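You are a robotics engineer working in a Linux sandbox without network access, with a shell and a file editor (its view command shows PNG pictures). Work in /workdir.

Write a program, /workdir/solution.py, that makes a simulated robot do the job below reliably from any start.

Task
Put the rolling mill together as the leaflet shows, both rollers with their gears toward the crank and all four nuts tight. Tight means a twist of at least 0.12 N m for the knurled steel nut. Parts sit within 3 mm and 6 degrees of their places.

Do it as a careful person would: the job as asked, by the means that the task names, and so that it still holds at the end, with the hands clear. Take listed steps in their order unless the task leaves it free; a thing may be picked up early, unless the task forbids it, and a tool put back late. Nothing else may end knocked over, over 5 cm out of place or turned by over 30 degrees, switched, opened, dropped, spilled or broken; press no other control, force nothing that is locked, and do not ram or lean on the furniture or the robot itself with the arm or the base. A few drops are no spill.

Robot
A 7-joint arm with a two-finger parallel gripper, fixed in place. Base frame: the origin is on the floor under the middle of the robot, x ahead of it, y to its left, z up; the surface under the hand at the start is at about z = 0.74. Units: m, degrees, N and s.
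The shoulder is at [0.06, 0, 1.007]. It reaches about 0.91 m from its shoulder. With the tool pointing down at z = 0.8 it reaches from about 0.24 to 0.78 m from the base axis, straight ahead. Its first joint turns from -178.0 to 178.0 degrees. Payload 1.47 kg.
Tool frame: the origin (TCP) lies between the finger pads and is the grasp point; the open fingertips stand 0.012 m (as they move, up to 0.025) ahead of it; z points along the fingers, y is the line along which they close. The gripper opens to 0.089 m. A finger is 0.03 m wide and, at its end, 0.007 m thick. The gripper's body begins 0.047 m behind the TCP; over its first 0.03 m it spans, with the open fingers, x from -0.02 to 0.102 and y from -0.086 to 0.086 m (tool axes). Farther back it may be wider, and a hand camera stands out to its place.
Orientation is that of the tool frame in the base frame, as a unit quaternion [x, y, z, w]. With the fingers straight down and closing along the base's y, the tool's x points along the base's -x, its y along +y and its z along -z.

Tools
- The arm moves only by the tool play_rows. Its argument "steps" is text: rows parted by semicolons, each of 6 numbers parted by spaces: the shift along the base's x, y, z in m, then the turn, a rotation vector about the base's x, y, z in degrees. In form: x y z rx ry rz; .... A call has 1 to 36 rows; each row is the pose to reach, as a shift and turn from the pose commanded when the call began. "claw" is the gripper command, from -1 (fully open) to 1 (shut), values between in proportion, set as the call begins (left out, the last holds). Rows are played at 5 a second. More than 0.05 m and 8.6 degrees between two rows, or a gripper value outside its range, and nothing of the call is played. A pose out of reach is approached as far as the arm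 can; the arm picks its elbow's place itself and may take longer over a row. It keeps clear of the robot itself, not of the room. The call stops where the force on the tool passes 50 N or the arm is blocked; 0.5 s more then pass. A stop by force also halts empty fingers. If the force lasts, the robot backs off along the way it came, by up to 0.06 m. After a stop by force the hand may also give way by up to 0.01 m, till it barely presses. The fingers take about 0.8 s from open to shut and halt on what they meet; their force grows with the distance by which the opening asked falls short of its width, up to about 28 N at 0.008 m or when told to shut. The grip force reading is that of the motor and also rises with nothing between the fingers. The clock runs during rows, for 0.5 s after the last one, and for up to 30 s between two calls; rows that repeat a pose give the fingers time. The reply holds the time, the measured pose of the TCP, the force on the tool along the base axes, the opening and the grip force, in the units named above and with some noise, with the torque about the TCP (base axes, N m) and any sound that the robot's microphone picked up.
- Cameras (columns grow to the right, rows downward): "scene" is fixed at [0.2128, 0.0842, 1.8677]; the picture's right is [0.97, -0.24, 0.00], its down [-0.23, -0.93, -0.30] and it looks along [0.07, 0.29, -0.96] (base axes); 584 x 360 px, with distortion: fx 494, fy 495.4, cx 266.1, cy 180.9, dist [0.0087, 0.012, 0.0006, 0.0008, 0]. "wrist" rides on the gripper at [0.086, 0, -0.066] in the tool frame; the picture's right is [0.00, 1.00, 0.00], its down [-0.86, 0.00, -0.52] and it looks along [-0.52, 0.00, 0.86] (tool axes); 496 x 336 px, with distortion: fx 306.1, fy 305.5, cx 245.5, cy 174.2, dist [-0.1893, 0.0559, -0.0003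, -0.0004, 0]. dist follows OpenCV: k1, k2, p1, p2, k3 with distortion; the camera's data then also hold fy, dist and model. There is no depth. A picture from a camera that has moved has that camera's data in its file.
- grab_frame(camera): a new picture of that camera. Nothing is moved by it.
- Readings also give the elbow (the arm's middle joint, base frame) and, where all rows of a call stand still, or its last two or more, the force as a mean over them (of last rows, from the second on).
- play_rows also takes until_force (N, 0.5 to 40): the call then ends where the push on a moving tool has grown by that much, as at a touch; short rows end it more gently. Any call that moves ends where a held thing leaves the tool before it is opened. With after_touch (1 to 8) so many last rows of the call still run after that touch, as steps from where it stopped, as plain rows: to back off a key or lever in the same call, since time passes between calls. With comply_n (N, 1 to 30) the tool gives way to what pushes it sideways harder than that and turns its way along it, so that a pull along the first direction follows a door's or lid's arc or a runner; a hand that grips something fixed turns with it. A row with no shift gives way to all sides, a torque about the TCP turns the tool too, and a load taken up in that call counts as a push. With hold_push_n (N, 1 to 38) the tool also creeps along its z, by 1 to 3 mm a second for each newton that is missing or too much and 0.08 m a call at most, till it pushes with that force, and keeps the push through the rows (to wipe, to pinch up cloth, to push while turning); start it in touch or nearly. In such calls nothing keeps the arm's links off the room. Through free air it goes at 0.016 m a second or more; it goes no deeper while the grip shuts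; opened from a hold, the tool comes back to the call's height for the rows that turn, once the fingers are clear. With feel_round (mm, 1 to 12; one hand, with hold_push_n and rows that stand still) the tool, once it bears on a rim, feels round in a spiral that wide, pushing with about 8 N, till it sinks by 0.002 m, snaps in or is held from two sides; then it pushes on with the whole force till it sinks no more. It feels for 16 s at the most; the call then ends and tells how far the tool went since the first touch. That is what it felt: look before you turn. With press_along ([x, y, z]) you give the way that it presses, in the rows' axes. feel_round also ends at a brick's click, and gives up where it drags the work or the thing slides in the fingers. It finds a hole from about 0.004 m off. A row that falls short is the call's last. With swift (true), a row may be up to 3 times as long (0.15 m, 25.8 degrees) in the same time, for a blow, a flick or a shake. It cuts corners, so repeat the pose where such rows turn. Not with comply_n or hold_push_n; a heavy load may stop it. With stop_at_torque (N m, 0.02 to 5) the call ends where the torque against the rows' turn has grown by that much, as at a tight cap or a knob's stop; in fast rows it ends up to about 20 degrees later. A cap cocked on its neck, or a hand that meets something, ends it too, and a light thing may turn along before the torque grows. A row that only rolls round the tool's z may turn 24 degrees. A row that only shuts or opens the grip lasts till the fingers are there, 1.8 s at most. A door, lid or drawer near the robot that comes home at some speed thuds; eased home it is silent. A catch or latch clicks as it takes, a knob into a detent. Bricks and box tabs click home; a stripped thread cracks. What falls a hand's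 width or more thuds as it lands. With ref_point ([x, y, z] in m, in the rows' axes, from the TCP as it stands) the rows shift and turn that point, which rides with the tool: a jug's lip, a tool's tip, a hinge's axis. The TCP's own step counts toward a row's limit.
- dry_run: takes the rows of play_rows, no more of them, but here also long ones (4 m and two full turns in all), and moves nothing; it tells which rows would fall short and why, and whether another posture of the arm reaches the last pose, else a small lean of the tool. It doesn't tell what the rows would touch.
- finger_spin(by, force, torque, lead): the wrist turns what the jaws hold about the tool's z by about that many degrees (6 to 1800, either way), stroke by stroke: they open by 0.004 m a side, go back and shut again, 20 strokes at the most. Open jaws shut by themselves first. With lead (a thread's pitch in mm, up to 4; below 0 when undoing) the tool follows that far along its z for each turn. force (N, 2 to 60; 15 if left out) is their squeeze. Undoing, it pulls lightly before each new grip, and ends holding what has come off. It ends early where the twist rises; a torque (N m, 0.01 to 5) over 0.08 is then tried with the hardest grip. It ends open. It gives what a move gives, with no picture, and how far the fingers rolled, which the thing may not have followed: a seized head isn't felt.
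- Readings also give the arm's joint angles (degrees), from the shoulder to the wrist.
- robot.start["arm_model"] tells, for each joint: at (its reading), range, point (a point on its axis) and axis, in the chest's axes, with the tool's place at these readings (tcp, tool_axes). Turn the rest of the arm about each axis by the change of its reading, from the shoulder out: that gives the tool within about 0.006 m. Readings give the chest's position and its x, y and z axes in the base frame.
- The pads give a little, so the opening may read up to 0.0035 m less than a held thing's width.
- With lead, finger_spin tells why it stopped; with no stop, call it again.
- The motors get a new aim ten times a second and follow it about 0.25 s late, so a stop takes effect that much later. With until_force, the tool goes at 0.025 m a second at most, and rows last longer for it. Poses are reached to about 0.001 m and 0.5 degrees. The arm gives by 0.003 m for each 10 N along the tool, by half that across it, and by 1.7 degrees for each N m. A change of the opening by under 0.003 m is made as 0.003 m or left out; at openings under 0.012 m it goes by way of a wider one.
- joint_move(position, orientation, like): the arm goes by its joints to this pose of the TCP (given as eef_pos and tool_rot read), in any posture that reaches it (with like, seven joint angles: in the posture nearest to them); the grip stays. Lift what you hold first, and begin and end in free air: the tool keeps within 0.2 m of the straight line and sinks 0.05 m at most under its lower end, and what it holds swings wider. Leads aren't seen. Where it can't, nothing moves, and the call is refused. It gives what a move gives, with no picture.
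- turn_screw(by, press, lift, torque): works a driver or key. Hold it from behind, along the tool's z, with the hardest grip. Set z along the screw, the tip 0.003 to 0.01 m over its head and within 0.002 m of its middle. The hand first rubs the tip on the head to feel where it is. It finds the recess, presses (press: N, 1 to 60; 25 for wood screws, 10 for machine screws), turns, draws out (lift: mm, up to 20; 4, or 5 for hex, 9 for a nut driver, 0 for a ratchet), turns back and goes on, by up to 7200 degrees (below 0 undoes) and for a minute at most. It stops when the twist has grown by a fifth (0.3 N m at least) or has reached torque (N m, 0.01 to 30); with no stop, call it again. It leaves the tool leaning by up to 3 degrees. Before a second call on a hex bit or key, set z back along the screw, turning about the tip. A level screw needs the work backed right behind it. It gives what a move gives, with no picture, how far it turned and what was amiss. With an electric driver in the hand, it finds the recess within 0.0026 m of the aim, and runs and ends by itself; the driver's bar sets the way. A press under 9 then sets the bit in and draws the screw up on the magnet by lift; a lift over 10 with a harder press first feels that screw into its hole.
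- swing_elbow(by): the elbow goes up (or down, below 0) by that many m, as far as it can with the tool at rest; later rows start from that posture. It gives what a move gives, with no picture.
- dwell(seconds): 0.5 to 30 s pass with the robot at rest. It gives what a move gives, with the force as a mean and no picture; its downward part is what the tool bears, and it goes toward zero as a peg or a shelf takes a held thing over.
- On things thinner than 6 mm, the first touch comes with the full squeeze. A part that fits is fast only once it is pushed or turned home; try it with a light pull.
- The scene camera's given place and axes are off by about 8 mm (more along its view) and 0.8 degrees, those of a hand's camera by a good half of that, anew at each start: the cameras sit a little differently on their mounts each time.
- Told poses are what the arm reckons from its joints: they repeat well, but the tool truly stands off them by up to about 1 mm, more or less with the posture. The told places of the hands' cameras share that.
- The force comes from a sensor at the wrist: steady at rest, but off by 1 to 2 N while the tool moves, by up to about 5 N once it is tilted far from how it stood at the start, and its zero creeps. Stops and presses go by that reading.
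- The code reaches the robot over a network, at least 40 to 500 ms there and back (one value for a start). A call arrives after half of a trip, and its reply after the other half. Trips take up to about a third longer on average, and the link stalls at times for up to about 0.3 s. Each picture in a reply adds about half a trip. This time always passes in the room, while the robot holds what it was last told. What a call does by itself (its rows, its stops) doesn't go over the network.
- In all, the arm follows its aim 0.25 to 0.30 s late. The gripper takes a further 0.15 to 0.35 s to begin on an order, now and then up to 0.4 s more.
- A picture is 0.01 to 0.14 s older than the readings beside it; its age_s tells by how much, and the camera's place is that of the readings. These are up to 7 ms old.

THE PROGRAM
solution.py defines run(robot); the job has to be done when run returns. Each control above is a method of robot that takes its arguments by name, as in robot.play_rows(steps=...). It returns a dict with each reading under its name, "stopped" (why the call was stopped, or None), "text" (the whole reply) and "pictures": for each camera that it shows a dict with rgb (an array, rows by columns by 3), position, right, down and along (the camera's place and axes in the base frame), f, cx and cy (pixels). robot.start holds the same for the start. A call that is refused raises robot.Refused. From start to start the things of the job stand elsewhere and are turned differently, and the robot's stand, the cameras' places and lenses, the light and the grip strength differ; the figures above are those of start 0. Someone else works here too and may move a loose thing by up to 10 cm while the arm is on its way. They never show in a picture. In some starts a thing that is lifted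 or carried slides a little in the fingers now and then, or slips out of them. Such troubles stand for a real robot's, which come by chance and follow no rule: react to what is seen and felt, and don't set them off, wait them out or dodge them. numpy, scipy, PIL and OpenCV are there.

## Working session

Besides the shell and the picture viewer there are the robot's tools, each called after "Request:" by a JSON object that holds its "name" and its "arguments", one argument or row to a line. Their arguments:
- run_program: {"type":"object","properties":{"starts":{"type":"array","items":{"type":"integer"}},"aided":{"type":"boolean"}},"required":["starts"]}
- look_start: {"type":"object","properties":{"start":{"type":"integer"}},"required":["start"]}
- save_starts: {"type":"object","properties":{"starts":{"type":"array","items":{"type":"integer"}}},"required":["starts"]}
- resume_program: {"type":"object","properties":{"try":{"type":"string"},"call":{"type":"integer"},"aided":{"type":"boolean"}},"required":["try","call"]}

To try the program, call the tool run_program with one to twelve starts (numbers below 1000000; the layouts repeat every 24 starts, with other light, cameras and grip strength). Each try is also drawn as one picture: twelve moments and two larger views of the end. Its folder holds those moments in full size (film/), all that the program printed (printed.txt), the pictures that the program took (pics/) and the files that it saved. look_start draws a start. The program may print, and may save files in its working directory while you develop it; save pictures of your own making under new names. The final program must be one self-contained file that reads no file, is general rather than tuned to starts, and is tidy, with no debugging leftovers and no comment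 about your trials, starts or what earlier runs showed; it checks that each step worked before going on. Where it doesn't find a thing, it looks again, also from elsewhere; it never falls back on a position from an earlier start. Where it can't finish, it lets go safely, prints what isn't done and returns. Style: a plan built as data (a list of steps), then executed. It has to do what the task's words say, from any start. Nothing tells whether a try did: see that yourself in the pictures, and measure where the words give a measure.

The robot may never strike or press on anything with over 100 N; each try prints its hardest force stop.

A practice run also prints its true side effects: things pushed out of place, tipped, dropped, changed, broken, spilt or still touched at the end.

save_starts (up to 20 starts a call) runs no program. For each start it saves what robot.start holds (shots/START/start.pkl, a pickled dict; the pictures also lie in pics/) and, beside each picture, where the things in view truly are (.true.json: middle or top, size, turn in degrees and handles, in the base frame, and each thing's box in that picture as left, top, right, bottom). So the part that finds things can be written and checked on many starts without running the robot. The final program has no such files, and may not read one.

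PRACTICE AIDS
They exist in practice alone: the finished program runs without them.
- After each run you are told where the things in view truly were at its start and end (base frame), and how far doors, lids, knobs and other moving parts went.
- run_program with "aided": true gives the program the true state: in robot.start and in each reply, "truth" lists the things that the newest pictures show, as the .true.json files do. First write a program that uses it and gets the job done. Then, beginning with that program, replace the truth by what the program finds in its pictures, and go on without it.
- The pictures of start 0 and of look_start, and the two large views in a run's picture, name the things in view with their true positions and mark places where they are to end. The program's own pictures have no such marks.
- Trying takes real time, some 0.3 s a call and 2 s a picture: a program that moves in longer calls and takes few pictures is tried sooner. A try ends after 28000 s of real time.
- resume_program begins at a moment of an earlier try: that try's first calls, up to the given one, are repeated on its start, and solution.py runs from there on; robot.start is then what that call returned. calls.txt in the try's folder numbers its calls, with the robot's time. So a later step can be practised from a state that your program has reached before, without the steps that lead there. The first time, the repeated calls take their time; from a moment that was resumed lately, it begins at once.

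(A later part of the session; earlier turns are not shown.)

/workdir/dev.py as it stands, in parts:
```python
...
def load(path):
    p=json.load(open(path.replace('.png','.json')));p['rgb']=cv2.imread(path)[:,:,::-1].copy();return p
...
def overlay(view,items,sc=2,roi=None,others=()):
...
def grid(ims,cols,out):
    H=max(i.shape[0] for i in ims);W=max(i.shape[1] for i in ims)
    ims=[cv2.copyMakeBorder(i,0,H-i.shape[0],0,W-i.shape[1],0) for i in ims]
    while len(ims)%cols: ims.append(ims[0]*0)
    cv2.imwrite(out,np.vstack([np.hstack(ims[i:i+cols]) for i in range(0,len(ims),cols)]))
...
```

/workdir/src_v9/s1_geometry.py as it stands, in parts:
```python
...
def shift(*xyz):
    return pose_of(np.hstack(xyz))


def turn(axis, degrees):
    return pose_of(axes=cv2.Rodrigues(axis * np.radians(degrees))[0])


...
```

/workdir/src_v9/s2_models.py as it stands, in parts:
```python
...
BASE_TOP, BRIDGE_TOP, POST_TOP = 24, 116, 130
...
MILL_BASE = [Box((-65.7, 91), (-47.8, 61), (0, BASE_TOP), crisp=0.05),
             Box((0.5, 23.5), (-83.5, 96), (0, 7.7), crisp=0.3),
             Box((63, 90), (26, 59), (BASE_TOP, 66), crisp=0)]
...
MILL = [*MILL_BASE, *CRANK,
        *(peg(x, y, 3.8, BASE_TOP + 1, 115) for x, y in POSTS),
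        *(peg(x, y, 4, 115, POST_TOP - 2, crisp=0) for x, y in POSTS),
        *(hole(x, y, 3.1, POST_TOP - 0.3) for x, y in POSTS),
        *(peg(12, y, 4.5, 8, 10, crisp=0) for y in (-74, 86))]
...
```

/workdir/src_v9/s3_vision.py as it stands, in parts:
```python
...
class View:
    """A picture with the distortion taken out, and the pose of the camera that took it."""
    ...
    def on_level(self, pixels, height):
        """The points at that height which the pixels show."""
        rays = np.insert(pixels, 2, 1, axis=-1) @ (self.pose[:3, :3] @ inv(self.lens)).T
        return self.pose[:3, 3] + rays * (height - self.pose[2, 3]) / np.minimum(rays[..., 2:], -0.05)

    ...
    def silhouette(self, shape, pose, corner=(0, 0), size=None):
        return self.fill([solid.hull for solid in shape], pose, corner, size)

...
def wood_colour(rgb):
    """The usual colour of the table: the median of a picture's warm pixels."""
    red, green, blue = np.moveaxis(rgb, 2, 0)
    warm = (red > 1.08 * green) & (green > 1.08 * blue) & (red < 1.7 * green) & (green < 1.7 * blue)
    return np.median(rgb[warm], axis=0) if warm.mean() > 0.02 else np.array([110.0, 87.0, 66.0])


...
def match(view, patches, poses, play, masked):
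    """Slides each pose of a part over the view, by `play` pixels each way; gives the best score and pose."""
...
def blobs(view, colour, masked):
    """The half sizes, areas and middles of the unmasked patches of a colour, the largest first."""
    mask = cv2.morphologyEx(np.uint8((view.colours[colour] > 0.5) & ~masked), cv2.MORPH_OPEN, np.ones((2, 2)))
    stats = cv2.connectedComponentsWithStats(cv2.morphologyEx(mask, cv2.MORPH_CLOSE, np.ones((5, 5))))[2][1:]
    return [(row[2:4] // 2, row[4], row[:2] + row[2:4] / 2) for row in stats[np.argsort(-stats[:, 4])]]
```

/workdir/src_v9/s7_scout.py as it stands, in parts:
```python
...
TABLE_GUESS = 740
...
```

Request:
{"name": "run_program", "arguments": {
  "starts": [120,125,128,130]
}}

```text
start 120: the program ran to its end; ended at 148 s after 99 calls; force stops 0; side effects: none; picture: runs/028_start120/film.png
truly, at the start (base frame, m): tall bronze bearing middle [0.004, 0.476, 0.753], turned 43.0 degrees; low brass bearing middle [0.285, 0.698, 0.748], turned -160.0 degrees; dark bearing cap middle [0.08, 0.607, 0.749], turned -3.0 degrees; tall bronze bearing middle [0.087, 0.487, 0.753], turned 13.0 degrees; low brass bearing middle [0.168, 0.445, 0.748], turned -36.0 degrees; dark bearing cap middle [0.309, 0.562, 0.749], turned -144.0 degrees; steel roller middle [0.626, 0.166, 0.765], turned 43.0 degrees; steel roller middle [0.678, 0.219, 0.765], turned 43.0 degrees; red spring middle [0.413, 0.552, 0.75], turned 142.0 degrees; red spring middle [0.351, 0.584, 0.75], turned -27.0 degrees; red spring middle [0.343, 0.447, 0.75], turned 171.0 degrees; red spring middle [0.353, 0.257, 0.75], turned 60.0 degrees; green top bridge middle [0.193, 0.344, 0.752], turned 133.0 degrees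; small brass gear middle [0.7, 0.353, 0.752], turned -141.0 degrees; small brass gear middle [0.544, 0.296, 0.752], turned 156.0 degrees; large gear with handle middle [0.654, 0.019, 0.766], turned -149.0 degrees
truly, at the end (base frame, m): tall bronze bearing middle [0.004, 0.476, 0.753], turned 43.0 degrees; low brass bearing middle [0.285, 0.698, 0.748], turned -160.0 degrees; dark bearing cap middle [0.08, 0.607, 0.749], turned -3.0 degrees; tall bronze bearing middle [0.087, 0.487, 0.753], turned 13.0 degrees; low brass bearing middle [0.168, 0.445, 0.748], turned -36.0 degrees; dark bearing cap middle [0.309, 0.562, 0.749], turned -144.0 degrees; steel roller middle [0.626, 0.166, 0.765], turned 43.0 degrees; steel roller middle [0.678, 0.219, 0.765], turned 43.0 degrees; red spring middle [0.413, 0.552, 0.75], turned 142.0 degrees; red spring middle [0.351, 0.584, 0.75], turned -27.0 degrees; red spring middle [0.343, 0.447, 0.75], turned 171.0 degrees; red spring middle [0.353, 0.257, 0.75], turned 60.0 degrees; green top bridge middle [0.193, 0.344, 0.752], turned 133.0 degrees; small brass gear middle [0.7, 0.353, 0.752], turned -141.0 degrees; small brass gear middle [0.544, 0.296, 0.752], turned 156.0 degrees; large gear with handle middle [0.654, 0.019, 0.766], turned -149.0 degrees
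Trying to find the mill: the mill is not to be seen.
Trying to find the mill: the arm was stopped: out of reach.
Trying to find the mill: the arm was stopped: out of reach.
Trying to find the mill: the arm was stopped: out of reach.
Trying to find the mill: the arm was stopped: out of reach.
Trying to find the mill: the arm was stopped: out of reach.
Trying to find the mill: the arm was stopped: out of reach.
Trying to find the mill: the arm was stopped: out of reach.
Not done: find the mill; find the parts; fit a tall bearing; fit a tall bearing; lay in the lower roller; fit a spring; fit a spring; fit a spring; fit a spring; fit a low bearing; fit a low bearing; lay in the upper roller; fit a bearing cap; fit a bearing cap; fit the bridge; screw on a nut; screw on a nut; screw on a nut; screw on a nut; fit a small gear; fit a small gear; fit the large gear.

start 125: the program ran to its end; ended at 2431 s after 1238 calls; force stops 0; side effects: none; picture: runs/028_start125/film.png
truly, at the start (base frame, m): tall bronze bearing middle [0.207, 0.47, 0.753], turned 173.0 degrees; low brass bearing middle [0.462, 0.477, 0.748], turned 16.0 degrees; dark bearing cap middle [0.143, 0.53, 0.749], turned 143.0 degrees; tall bronze bearing middle [0.28, 0.533, 0.753], turned -144.0 degrees; low brass bearing middle [0.379, 0.577, 0.748], turned 48.0 degrees; dark bearing cap middle [0.343, 0.424, 0.749], turned 89.0 degrees; steel roller middle [0.661, 0.131, 0.765], turned 43.0 degrees; steel roller middle [0.713, 0.183, 0.765], turned 43.0 degrees; red spring middle [0.366, 0.508, 0.75], turned 159.0 degrees; red spring middle [0.298, 0.662, 0.75], turned 48.0 degrees; red spring middle [0.266, 0.438, 0.75], turned -62.0 degrees; red spring middle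 [0.075, 0.496, 0.75], turned 177.0 degrees; green top bridge middle [0.279, 0.318, 0.752], turned -98.0 degrees; small brass gear middle [0.715, 0.0, 0.752], turned -58.0 degrees; small brass gear middle [0.527, 0.258, 0.752], turned 141.0 degrees; large gear with handle middle [0.457, 0.208, 0.766], turned 105.0 degrees
truly, at the end (base frame, m): tall bronze bearing middle [0.482, 0.32, 0.778], turned 135.0 degrees; low brass bearing middle [0.462, 0.447, 0.774], turned 63.0 degrees; dark bearing cap middle [0.143, 0.53, 0.749], turned 143.0 degrees; tall bronze bearing middle [0.418, 0.383, 0.778], turned 135.0 degrees; low brass bearing middle [0.418, 0.384, 0.819], turned -45.0 degrees; dark bearing cap middle [0.522, 0.083, 0.749], turned -90.0 degrees; steel roller middle [0.454, 0.348, 0.791], turned 46.0 degrees; steel roller middle [0.713, 0.183, 0.765], turned 43.0 degrees; red spring middle [0.44, 0.405, 0.801], turned 166.0 degrees; red spring middle [0.397, 0.363, 0.801], turned -27.0 degrees; red spring middle [0.503, 0.341, 0.801], turned -71.0 degrees; red spring middle [0.46, 0.299, 0.801], turned 129.0 degrees; green top bridge middle [0.279, 0.318, 0.752], turned -98.0 degrees; small brass gear middle [0.715, 0.0, 0.752], turned -58.0 degrees; small brass gear middle [0.527, 0.258, 0.752], turned 141.0 degrees; large gear with handle middle [0.457, 0.208, 0.766], turned 105.0 degrees
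Trying to fit a tall bearing: the jaws did not get the tall bearing.
Trying to fit a low bearing: the arm was stopped: stopped in row 10: the held thing left the tool; the commanded pose is now the measured one.
Trying to fit a low bearing: there is no low bearing that the hand can bring to its place.
Trying to fit a low bearing: there is no low bearing that the hand can bring to its place.
Trying to fit a low bearing: there is no low bearing that the hand can bring to its place.
Trying to fit a low bearing: there is no low bearing that the hand can bring to its place.
Trying to fit a low bearing: there is no low bearing that the hand can bring to its place.
Trying to fit a low bearing: there is no low bearing that the hand can bring to its place.
Trying to fit a low bearing: there is no low bearing that the hand can bring to its place.
Trying to fit a low bearing: there is no low bearing that the hand can bring to its place.
Not done: fit a low bearing; lay in the upper roller; fit a bearing cap; fit a bearing cap; fit the bridge; screw on a nut; screw on a nut; screw on a nut; screw on a nut; fit a small gear; fit a small gear; fit the large gear.

start 128: the program ran to its end; ended at 2815 s after 1245 calls; force stops 0; side effects: none; picture: runs/028_start128/film.png
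truly, at the start (base frame, m): tall bronze bearing middle [0.267, 0.509, 0.753], turned -1.0 degrees; low brass bearing middle [0.202, 0.416, 0.748], turned -128.0 degrees; dark bearing cap middle [0.22, 0.584, 0.749], turned 96.0 degrees; tall bronze bearing middle [0.547, 0.556, 0.753], turned 70.0 degrees; low brass bearing middle [0.371, 0.515, 0.748], turned 51.0 degrees; dark bearing cap middle [0.394, 0.67, 0.749], turned 142.0 degrees; steel roller middle [0.696, 0.237, 0.765], turned 43.0 degrees; steel roller middle [0.749, 0.289, 0.765], turned 43.0 degrees; red spring middle [0.452, 0.57, 0.75], turned 148.0 degrees; red spring middle [0.148, 0.65, 0.75], turned 97.0 degrees; red spring middle [0.295, 0.686, 0.75], turned -51.0 degrees; red spring middle [0.232, 0.703, 0.75], turned 98.0 degrees; green top bridge middle [0.36, 0.375, 0.752], turned -110.0 degrees; small brass gear middle [0.546, 0.144, 0.752], turned 127.0 degrees; small brass gear middle [0.659, 0.063, 0.752], turned 51.0 degrees; large gear with handle middle [0.566, 0.347, 0.766], turned 78.0 degrees
truly, at the end (base frame, m): tall bronze bearing middle [0.518, 0.426, 0.778], turned -45.0 degrees; low brass bearing middle [0.518, 0.426, 0.819], turned 135.0 degrees; dark bearing cap middle [0.518, 0.427, 0.836], turned 135.0 degrees; tall bronze bearing middle [0.454, 0.49, 0.778], turned 135.0 degrees; low brass bearing middle [0.454, 0.49, 0.819], turned -45.0 degrees; dark bearing cap middle [0.454, 0.49, 0.836], turned 135.0 degrees; steel roller middle [0.49, 0.455, 0.791], turned -136.0 degrees; steel roller middle [0.489, 0.455, 0.827], turned -135.0 degrees; red spring middle [0.496, 0.405, 0.801], turned 71.0 degrees; green top bridge middle [0.486, 0.458, 0.857], turned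 -45.0 degrees; small brass gear middle [0.454, 0.49, 0.869], turned 157.0 degrees; small brass gear middle [0.518, 0.426, 0.869], turned 86.0 degrees; large gear with handle middle [0.486, 0.458, 0.883], turned 135.0 degrees; knurled steel nut middle [0.496, 0.405, 0.871], turned -87.0 degrees; knurled steel nut middle [0.539, 0.447, 0.871], turned -75.0 degrees; knurled steel nut middle [0.433, 0.468, 0.871], turned -146.0 degrees
Trying to screw on a nut: the arm was stopped: stopped in row 5: the held thing left the tool; the commanded pose is now the measured one.
The rolling mill is together.

start 130: the program ran to its end; ended at 3849 s after 1743 calls; force stops 0; side effects: none; picture: runs/028_start130/film.png
truly, at the start (base frame, m): tall bronze bearing middle [0.209, 0.384, 0.753], turned -122.0 degrees; low brass bearing middle [0.33, 0.582, 0.748], turned -76.0 degrees; dark bearing cap middle [0.325, 0.4, 0.749], turned -126.0 degrees; tall bronze bearing middle [0.498, 0.567, 0.753], turned 89.0 degrees; low brass bearing middle [0.222, 0.593, 0.748], turned -43.0 degrees; dark bearing cap middle [0.181, 0.745, 0.749], turned 176.0 degrees; steel roller middle [0.696, 0.237, 0.765], turned 43.0 degrees; steel roller middle [0.749, 0.289, 0.765], turned 43.0 degrees; red spring middle [0.206, 0.457, 0.75], turned -157.0 degrees; red spring middle [0.368, 0.508, 0.75], turned 129.0 degrees; red spring middle [0.438, 0.518, 0.75], turned 85.0 degrees; green top bridge middle [0.457, 0.194, 0.752], turned 135.0 degrees; small brass gear middle [0.612, 0.41, 0.752], turned 135.0 degrees; small brass gear middle [0.493, 0.301, 0.752], turned 114.0 degrees; large gear with handle middle [0.387, 0.444, 0.766], turned 54.0 degrees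; knurled steel nut middle [0.41, 0.373, 0.75], turned -61.0 degrees
truly, at the end (base frame, m): tall bronze bearing middle [0.518, 0.426, 0.778], turned 135.0 degrees; low brass bearing middle [0.454, 0.49, 0.819], turned -45.0 degrees; dark bearing cap middle [0.454, 0.49, 0.836], turned 135.0 degrees; tall bronze bearing middle [0.453, 0.49, 0.778], turned -45.0 degrees; low brass bearing middle [0.518, 0.426, 0.819], turned -45.0 degrees; dark bearing cap middle [0.518, 0.426, 0.836], turned 135.0 degrees; steel roller middle [0.489, 0.454, 0.791], turned -136.0 degrees; steel roller middle [0.489, 0.455, 0.827], turned -135.0 degrees; red spring middle [0.496, 0.405, 0.801], turned -63.0 degrees; green top bridge middle [0.485, 0.458, 0.857], turned -44.0 degrees; small brass gear middle [0.453, 0.49, 0.869], turned -88.0 degrees; small brass gear middle [0.517, 0.427, 0.869], turned 117.0 degrees; large gear with handle middle [0.485, 0.458, 0.883], turned 135.0 degrees; knurled steel nut middle [0.475, 0.511, 0.871], turned -165.0 degrees; knurled steel nut middle [0.496, 0.405, 0.871], turned -90.0 degrees; knurled steel nut middle [0.539, 0.447, 0.871], turned 165.0 degrees
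Trying to fit a tall bearing: the tall bearing is not where it was.
Trying to screw on a nut: the arm was stopped: stopped in row 4: the held thing left the tool; the commanded pose is now the measured one.
Trying to fit a small gear: the arm was stopped: stopped in row 5: the held thing left the tool; the commanded pose is now the measured one.
Trying to fit a small gear: the small gear does not go down to its seat.
Trying to fit a small gear: the arm was stopped: stopped in row 5: the held thing left the tool; the commanded pose is now the measured one.
The rolling mill is together.
```

View /workdir/runs/028_start120/film.png

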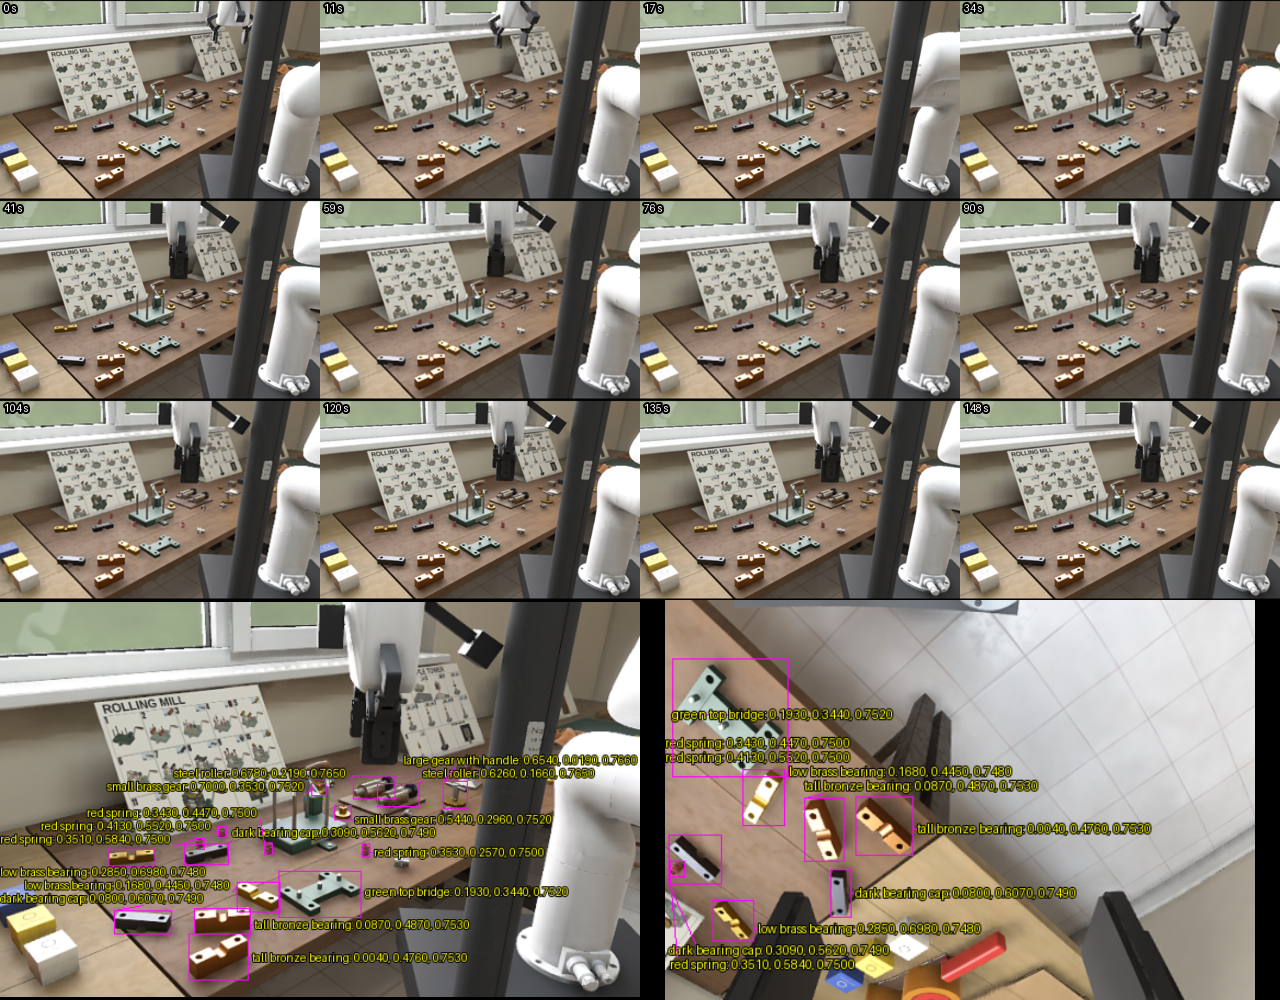

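```bash
cd /workdir && ls runs/028_start120/pics | head -40; head -40 runs/028_start120/calls.txt | cut -c1-260; cat mont.py
```

```text
000_scene.json
000_scene.png
000_wrist.json
000_wrist.png
001_scene.json
001_scene.png
003_wrist.json
003_wrist.png
005_scene.json
005_scene.png
007_wrist.json
007_wrist.png
010_scene.json
010_scene.png
012_wrist.json
012_wrist.png
015_scene.json
015_scene.png
017_wrist.json
017_wrist.png
020_scene.json
020_scene.png
022_wrist.json
022_wrist.png
024_scene.json
024_scene.png
026_wrist.json
026_wrist.png
029_scene.json
029_scene.png
031_wrist.json
031_wrist.png
034_scene.json
034_scene.png
036_wrist.json
036_wrist.png
039_scene.json
039_scene.png
041_wrist.json
041_wrist.png
1 0.2 s grab_frame
2 2.2 s dwell
3 2.7 s grab_frame
4 4.9 s joint_move
5 5.4 s grab_frame
6 7.4 s dwell
7 7.8 s grab_frame
8 10.6 s joint_move
9 11.1 s grab_frame
10 13.1 s dwell
11 13.5 s grab_frame
12 16.7 s joint_move
13 17.1 s grab_frame
14 19.2 s dwell
15 19.7 s grab_frame
16 23.4 s joint_move
17 23.9 s grab_frame
18 25.9 s dwell
19 26.3 s grab_frame
20 28.2 s play_rows
21 28.7 s grab_frame
22 30.7 s dwell
23 31.1 s grab_frame
24 34.0 s joint_move
25 34.5 s grab_frame
26 36.5 s dwell
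27 36.9 s grab_frame
28 40.4 s joint_move
29 40.8 s grab_frame
30 42.8 s dwell
31 43.3 s grab_frame
32 47.3 s joint_move
33 47.8 s grab_frame
34 49.8 s dwell
35 50.2 s grab_frame
36 59.2 s play_rows
37 61.6 s play_rows
38 63.2 s play_rows
39 63.7 s grab_frame
40 65.7 s dwell
import sys,cv2,numpy as np
out,cols,sc=sys.argv[1],int(sys.argv[2]),float(sys.argv[3]); fs=sys.argv[4:]
import os
rot=os.environ.get('ROT')
ims=[]
for f in fs:
    im=cv2.imread(f)
    if rot: im=im[::-1,::-1].copy()
    im=cv2.resize(im,None,fx=sc,fy=sc,interpolation=cv2.INTER_CUBIC)
    cv2.putText(im,f.split('/')[-1][:-4],(3,14),0,0.5,(0,255,255),1)
    ims.append(im)
H=max(i.shape[0] for i in ims);W=max(i.shape[1] for i in ims)
ims=[cv2.copyMakeBorder(i,0,H-i.shape[0],0,W-i.shape[1],0) for i in ims]
while len(ims)%cols: ims.append(ims[0]*0)
cv2.imwrite(out,np.vstack([np.hstack(ims[i:i+cols]) for i in range(0,len(ims),cols)]))
```

```bash
cd /workdir && P=runs/028_start120/pics; python mont.py v/a.png 3 0.8 $P/001_scene.png $P/005_scene.png $P/010_scene.png $P/015_scene.png $P/020_scene.png $P/003_wrist.png $P/007_wrist.png $P/012_wrist.png $P/017_wrist.png
cat > t51.py <<'E'
from dev import *
for f in sorted(glob.glob(sys.argv[1]+'/pics/0[012]*.png')):
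    v=View(load(f))
    masked=v.blind
    out=[]
    for play,area,middle in blobs(v,'green',masked)[:3]:
        spot=shift(v.on_level(middle,TABLE_GUESS+BASE_TOP)-BASE_TOP*Z)
        r=area/max(v.silhouette(MILL_BASE,spot).sum(),1)
        found=match(v,{'green':MILL_BASE},[spot@turn(Z,yaw) for yaw in range(0,360,6)],play,masked) if .2<r<4 else (0,)
        out.append((spot[:2,3].round().tolist(),round(r,2),round(found[0],2)))
    print(f[-13:],wood_colour(v.rgb).round(),out)
E
python t51.py runs/028_start120
```

```text
000_scene.png [126. 110.  92.] [([362.0, 405.0], np.float64(0.11), 0), ([1544.0, -757.0], np.float64(0.46), 0.46), ([538.0, 351.0], np.float64(0.14), 0)]
000_wrist.png [167. 137. 111.] [([396.0, 367.0], np.float64(0.4), 0.47), ([505.0, 368.0], np.float64(0.1), 0), ([608.0, 511.0], np.float64(0.09), 0)]
001_scene.png [128. 111.  93.] [([1544.0, -764.0], np.float64(0.49), 0.46), ([362.0, 405.0], np.float64(0.11), 0), ([538.0, 351.0], np.float64(0.15), 0)]
003_wrist.png [159. 130. 105.] [([397.0, 368.0], np.float64(0.41), 0.48), ([506.0, 367.0], np.float64(0.1), 0), ([609.0, 512.0], np.float64(0.09), 0)]
005_scene.png [132. 113.  94.] [([8323.0, 3881.0], np.float64(147.69), 0), ([8622.0, 59.0], np.float64(38.11), 0), ([8551.0, 1228.0], np.float64(12.64), 0)]
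007_wrist.png [130. 107.  87.] []
010_scene.png [125. 109.  91.] [([362.0, 405.0], np.float64(0.1), 0), ([1524.0, -777.0], np.float64(0.41), 0.34), ([538.0, 351.0], np.float64(0.13), 0)]
012_wrist.png [170. 139. 109.] [([199.0, 337.0], np.float64(0.29), 0.28), ([392.0, 348.0], np.float64(0.08), 0), ([616.0, 515.0], np.float64(0.08), 0)]
015_scene.png [132. 114.  95.] [([362.0, 405.0], np.float64(0.11), 0), ([534.0, 351.0], np.float64(0.15), 0), ([6880.0, 3481.0], np.float64(4.68), 0)]
017_wrist.png [122. 101.  80.] []
020_scene.png [129. 111.  93.] [([8366.0, 3087.0], np.float64(21.41), 0), ([7008.0, 3574.0], np.float64(6.64), 0), ([362.0, 405.0], np.float64(0.11), 0)]
022_wrist.png [168. 139. 112.] [([190.0, 343.0], np.float64(0.26), 0.26), ([493.0, 368.0], np.float64(0.14), 0), ([420.0, 374.0], np.float64(0.08), 0)]
024_scene.png [130. 111.  93.] [([8313.0, 4000.0], np.float64(84.51), 0), ([362.0, 405.0], np.float64(0.11), 0), ([538.0, 351.0], np.float64(0.15), 0)]
026_wrist.png [166. 138. 110.] [([191.0, 343.0], np.float64(0.26), 0.26), ([492.0, 367.0], np.float64(0.14), 0), ([421.0, 374.0], np.float64(0.08), 0)]
029_scene.png [127. 110.  92.] [([362.0, 405.0], np.float64(0.11), 0), ([1514.0, -772.0], np.float64(0.42), 0.36), ([538.0, 351.0], np.float64(0.14), 0)]
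```

View /workdir/v/a.png

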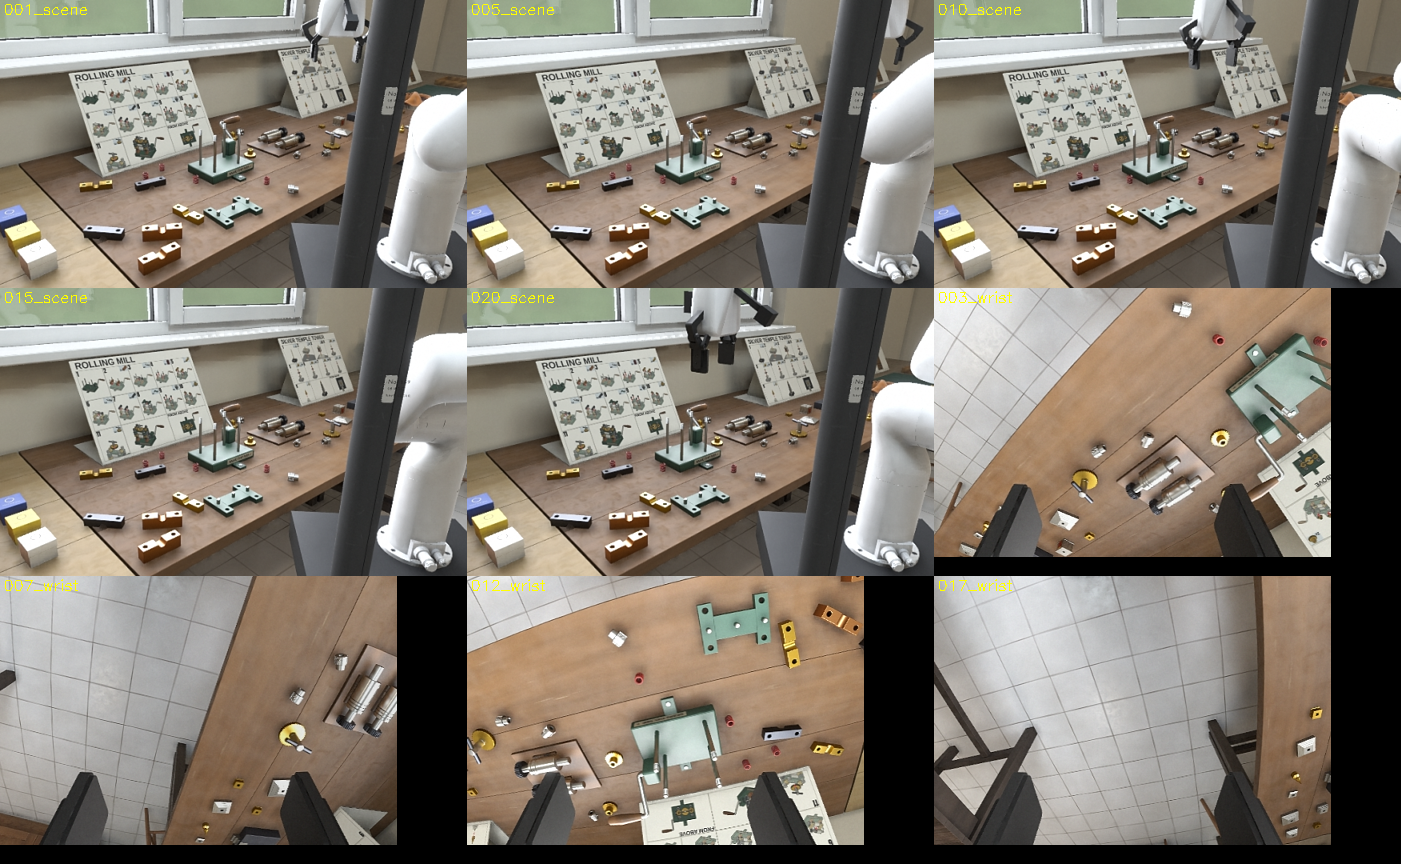

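```bash
cd /workdir && cat > t52.py <<'E'
from dev import *
ims=[]
M=shift(450,351,740)@turn(Z,-45)
for n in ('001_scene','003_wrist','012_wrist'):
    v=View(load(f'runs/028_start120/pics/{n}.png'))
    wood=wood_colour(v.rgb)
    red, green, blue = np.moveaxis(np.log((cv2.GaussianBlur(v.rgb, (0, 0), 0.7) + 10) / (wood + 10)), 2, 0)
    warm, yellow = red - blue, 2 * green - red - blue
    m=v.silhouette(MILL_BASE[:1],M)>0
    m=cv2.erode(np.uint8(m),np.ones((7,7)))>0
    print(n,'rgb',np.median(v.rgb[m],0),'wood',wood)
    for k,a in dict(gr=green-red,yellow=yellow,warm=warm,green=green).items(): print('  ',k,np.percentile(a[m],[10,30,50,70,90]))
    ims+= [overlay(v,[(MILL,M)],.8), cv2.resize(cv2.cvtColor(np.uint8(v.colours['green']*255),cv2.COLOR_GRAY2BGR),None,fx=.8,fy=.8),cv2.resize(cv2.cvtColor(np.uint8(np.clip(yellow*600+60,0,255)),cv2.COLOR_GRAY2BGR),None,fx=.8,fy=.8)]
grid(ims,3,'v/a.png')
E
python t52.py
```

```text
001_scene rgb [151.78 156.52 151.41] wood [128.45 111.48  92.88]
   gr [0.08 0.17 0.2  0.21 0.26]
   yellow [0.02 0.05 0.06 0.09 0.18]
   warm [-0.38 -0.37 -0.35 -0.25 -0.1 ]
   green [-0.29 -0.04  0.3   0.55  0.63]
003_wrist rgb [156.88 164.76 157.23] wood [158.56 130.11 104.79]
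   gr [0.03 0.23 0.27 0.29 0.32]
   yellow [-0.03  0.1   0.12  0.14  0.22]
   warm [-0.46 -0.44 -0.43 -0.32 -0.08]
   green [-0.36 -0.08  0.21  0.37  0.4 ]
012_wrist rgb [167.8  160.93 151.91] wood [170.02 138.74 109.35]
   gr [0.03 0.16 0.26 0.27 0.3 ]
   yellow [-0.04  0.05  0.07  0.09  0.17]
   warm [-0.46 -0.45 -0.45 -0.22 -0.1 ]
   green [-0.4  -0.05  0.13  0.38  0.44]
```

View /workdir/v/a.png

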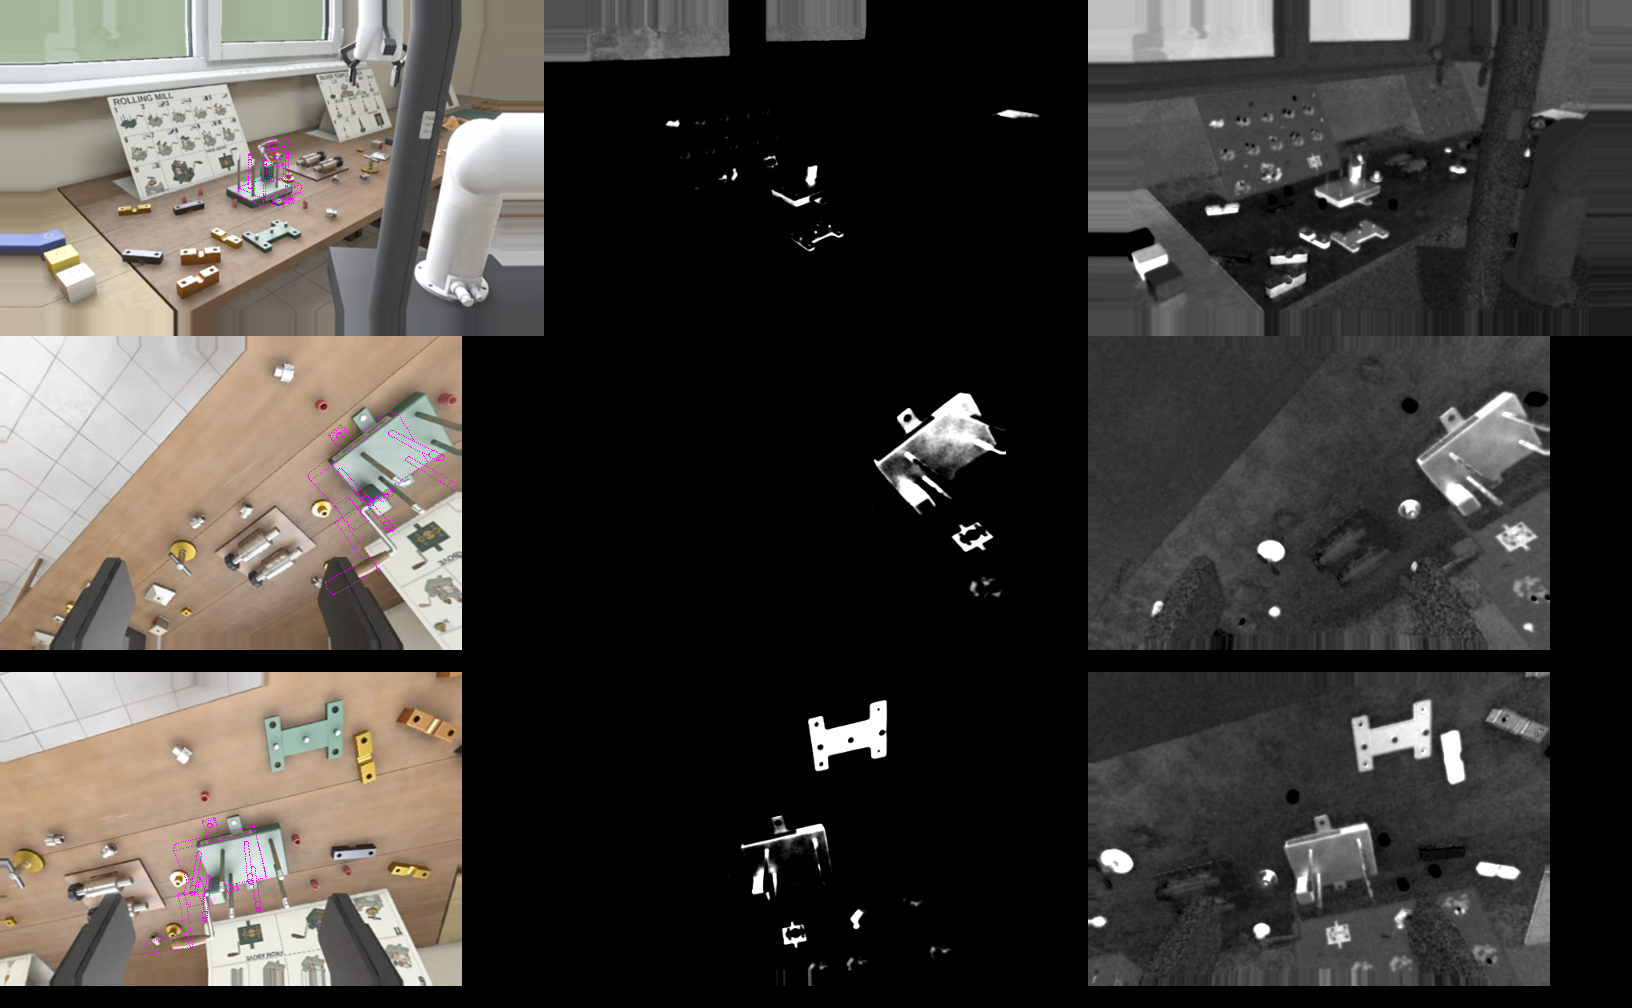

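```bash
cd /workdir && ls runs/028_start125/film; grep -n "joint_move\|play_rows" runs/028_start125/calls.txt | wc -l; ls runs/028_start125/pics/*.png | wc -l; ls runs/028_start125/pics/*.png | sed 's/.*pics\///' | tr '\n' ' ' | sed 's/_wrist.png//g' | cut -c1-1500; ls shots | tr '\n' ' '
```

```text
00_0s.png
01_44s.png
02_115s.png
03_220s.png
04_344s.png
05_540s.png
06_787s.png
07_972s.png
08_1230s.png
09_1651s.png
10_2045s.png
11_2431s.png
609
317
000_scene.png 000 001_scene.png 006 010 013 017 021 024 028 032 035 039 043 046 051 055 058 062 066 071 074 079 087 094 1002 1005 1009 100 1012 1015 1019 1022 1026 1029 1032 1035 1038 1042 1045 1051 1057 1060 1063 1066 1070 1073 1076 1080 1083 1086 1089 1092 1096 1099 1103 1106 1109 1113 1116 1119 1122 1125 1129 1132 1137 1143 1146 1149 114 1152 1157 1160 1163 1167 1170 1173 1176 1179 1183 1186 1189 118 1192 1195 1199 1202 1205 1208 1211 1215 1218 121 1223 1230 1233 1236 1239 1243 1246 1249 1253 1256 1259 125 1262 1265 1269 1272 1275 1278 1281 1285 1289 1292 1295 1298 1302 1305 132 139 152 156 162 165 168 171 177 184 189 203 206 209 213 216 223 229 235 252 255 259 262 268 275 281 287 300 303 306 309 313 320 326 331 344 347 351 354 359 365 371 377 392 395 398 401 408 414 420 427 439 442 445 449 455 461 467 477 480 483 487 490 493 496 499 503 507 511 517 520 523 526 532 538 543 556 559 562 565 571 577 580 583 586 592 598 612 619 622 625 628 632 635 638 643 646 649 652 655 659 662 665 669 672 676 679 683 686 689 693 696 701 707 710 713 716 721 724 727 731 734 737 740 743 747 750 753 756 759 763 767 770 773 776 780 783 788 794 797 800 803 808 811 814 818 821 824 827 830 834 837 840 843 846 850 853 857 860 863 867 870 875 881 884 887 890 895 898 901 905 908 911 914 917 921 924 927 931 934 938 941 944 947 950 955 958 963 969 972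 975 978 982 985 988 993 996 999 
0 1 10 11 2 3 4 5 6 7 8 9 
```

View /workdir/runs/028_start125/film.png

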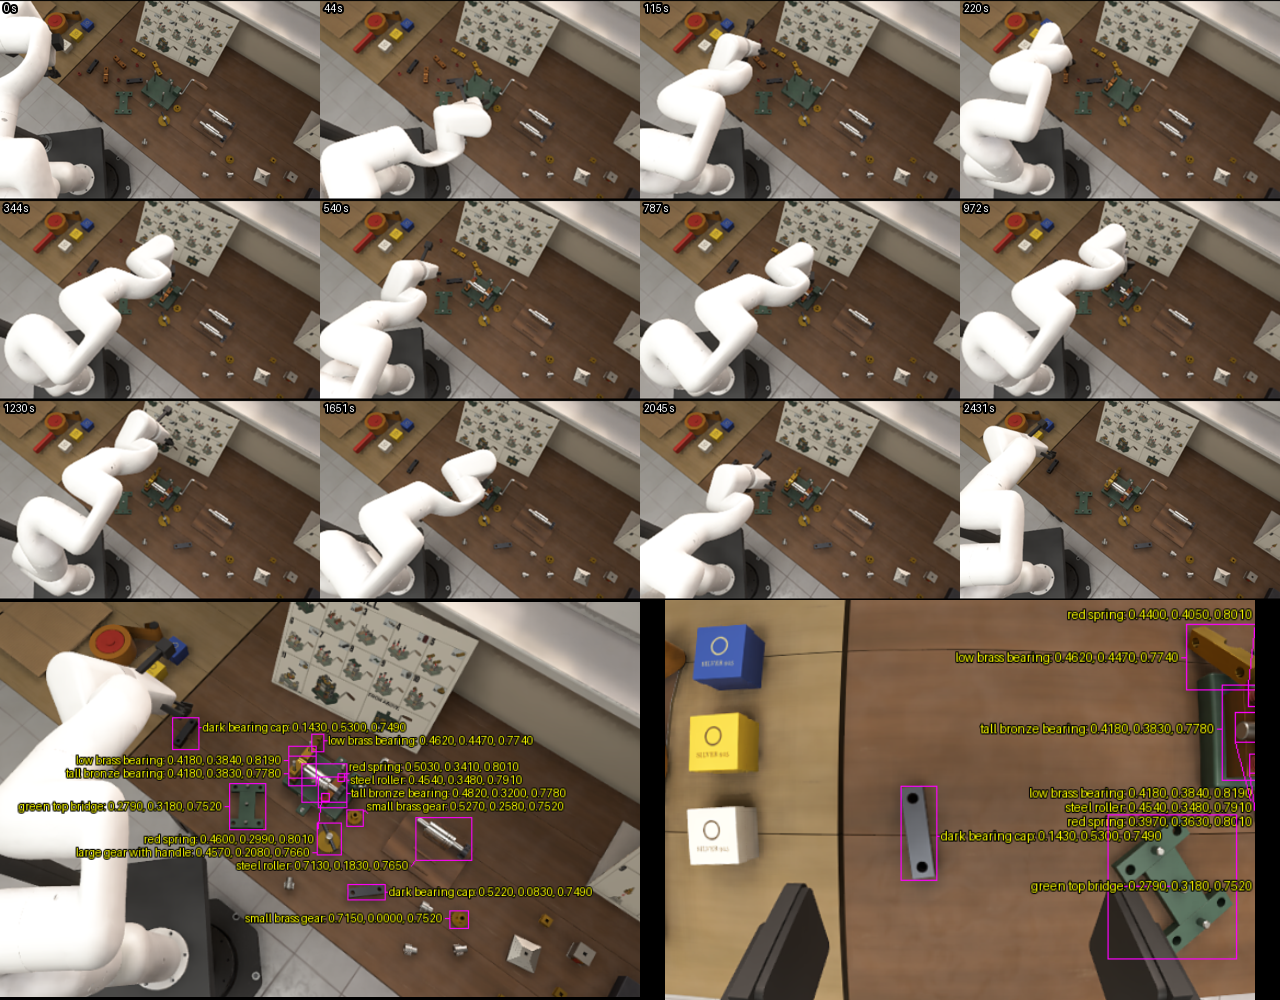

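```bash
cd /workdir && P=runs/028_start125/pics; sed -n '590,625p' runs/028_start125/calls.txt | tr '\n' ';'; python mont.py v/a.png 3 1.0 $P/592_wrist.png $P/598_wrist.png $P/612_wrist.png $P/619_wrist.png $P/622_wrist.png $P/632_wrist.png $P/635_wrist.png $P/638_wrist.png $P/643_wrist.png
```

```text
590 1175.2 s dwell;591 1175.4 s grab_frame;592 1177.2 s joint_move;593 1178.7 s dwell;594 1178.8 s grab_frame;595 1180.7 s joint_move;596 1182.2 s dwell;597 1182.5 s grab_frame;598 1184.1 s joint_move;599 1185.6 s dwell;600 1185.8 s grab_frame;601 1187.2 s joint_move;602 1189.3 s joint_move;603 1190.8 s dwell;604 1191.0 s grab_frame;605 1192.8 s joint_move;606 1194.3 s dwell;607 1194.5 s grab_frame;608 1207.0 s joint_move;609 1208.5 s dwell;610 1208.7 s grab_frame;611 1210.5 s joint_move;612 1212.1 s joint_move;613 1213.6 s dwell;614 1213.8 s grab_frame;615 1215.6 s joint_move;616 1217.1 s dwell;617 1217.4 s grab_frame;618 1218.9 s joint_move;619 1221.0 s joint_move;620 1222.5 s dwell;621 1222.8 s grab_frame;622 1225.1 s joint_move;623 1226.6 s dwell;624 1226.8 s grab_frame;625 1228.7 s joint_move;
```

View /workdir/v/a.png

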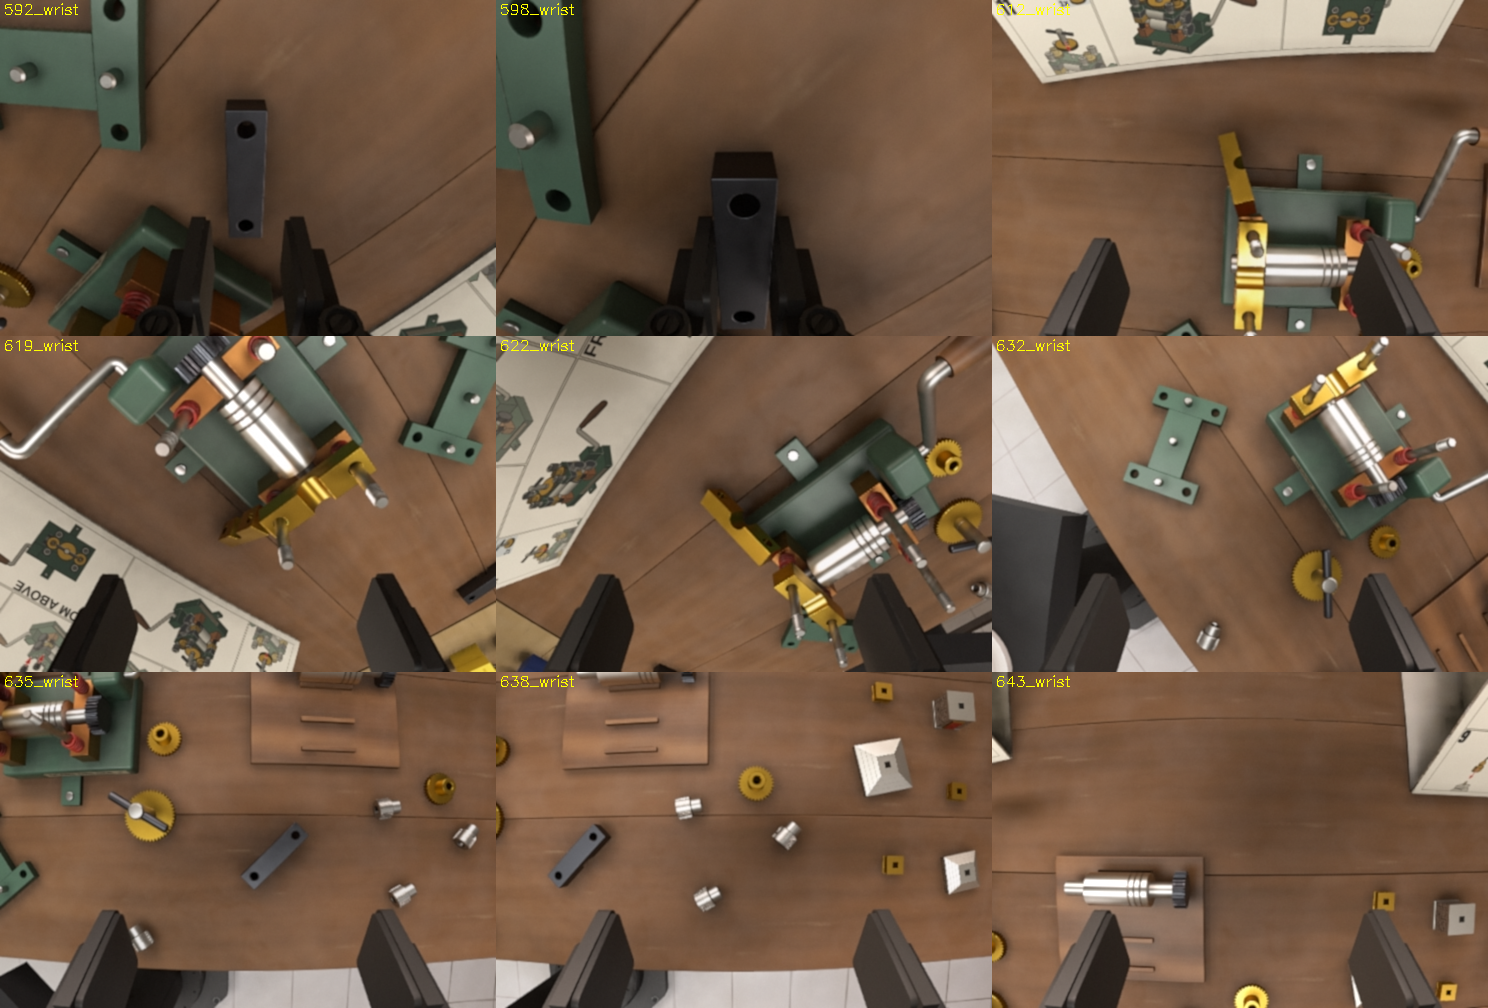

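Request:
{"name": "save_starts", "arguments": {
  "starts": [120,144,145,146,147,148,149,150,151,152,153,154,155,168,169,170,171,172,173,174]
}}

```text
shots/120: start.pkl, pics/000_scene.true.json, pics/000_wrist.true.json
shots/144: start.pkl, pics/000_scene.true.json, pics/000_wrist.true.json
shots/145: start.pkl, pics/000_scene.true.json, pics/000_wrist.true.json
shots/146: start.pkl, pics/000_scene.true.json, pics/000_wrist.true.json
shots/147: start.pkl, pics/000_scene.true.json, pics/000_wrist.true.json
shots/148: start.pkl, pics/000_scene.true.json, pics/000_wrist.true.json
shots/149: start.pkl, pics/000_scene.true.json, pics/000_wrist.true.json
shots/150: start.pkl, pics/000_scene.true.json, pics/000_wrist.true.json
shots/151: start.pkl, pics/000_scene.true.json, pics/000_wrist.true.json
shots/152: start.pkl, pics/000_scene.true.json, pics/000_wrist.true.json
shots/153: start.pkl, pics/000_scene.true.json, pics/000_wrist.true.json
shots/154: start.pkl, pics/000_scene.true.json, pics/000_wrist.true.json
shots/155: start.pkl, pics/000_scene.true.json, pics/000_wrist.true.json
shots/168: start.pkl, pics/000_scene.true.json, pics/000_wrist.true.json
shots/169: start.pkl, pics/000_scene.true.json, pics/000_wrist.true.json
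shots/170: start.pkl, pics/000_scene.true.json, pics/000_wrist.true.json
shots/171: start.pkl, pics/000_scene.true.json, pics/000_wrist.true.json
shots/172: start.pkl, pics/000_scene.true.json, pics/000_wrist.true.json
shots/173: start.pkl, pics/000_scene.true.json, pics/000_wrist.true.json
shots/174: start.pkl, pics/000_scene.true.json, pics/000_wrist.true.json
```

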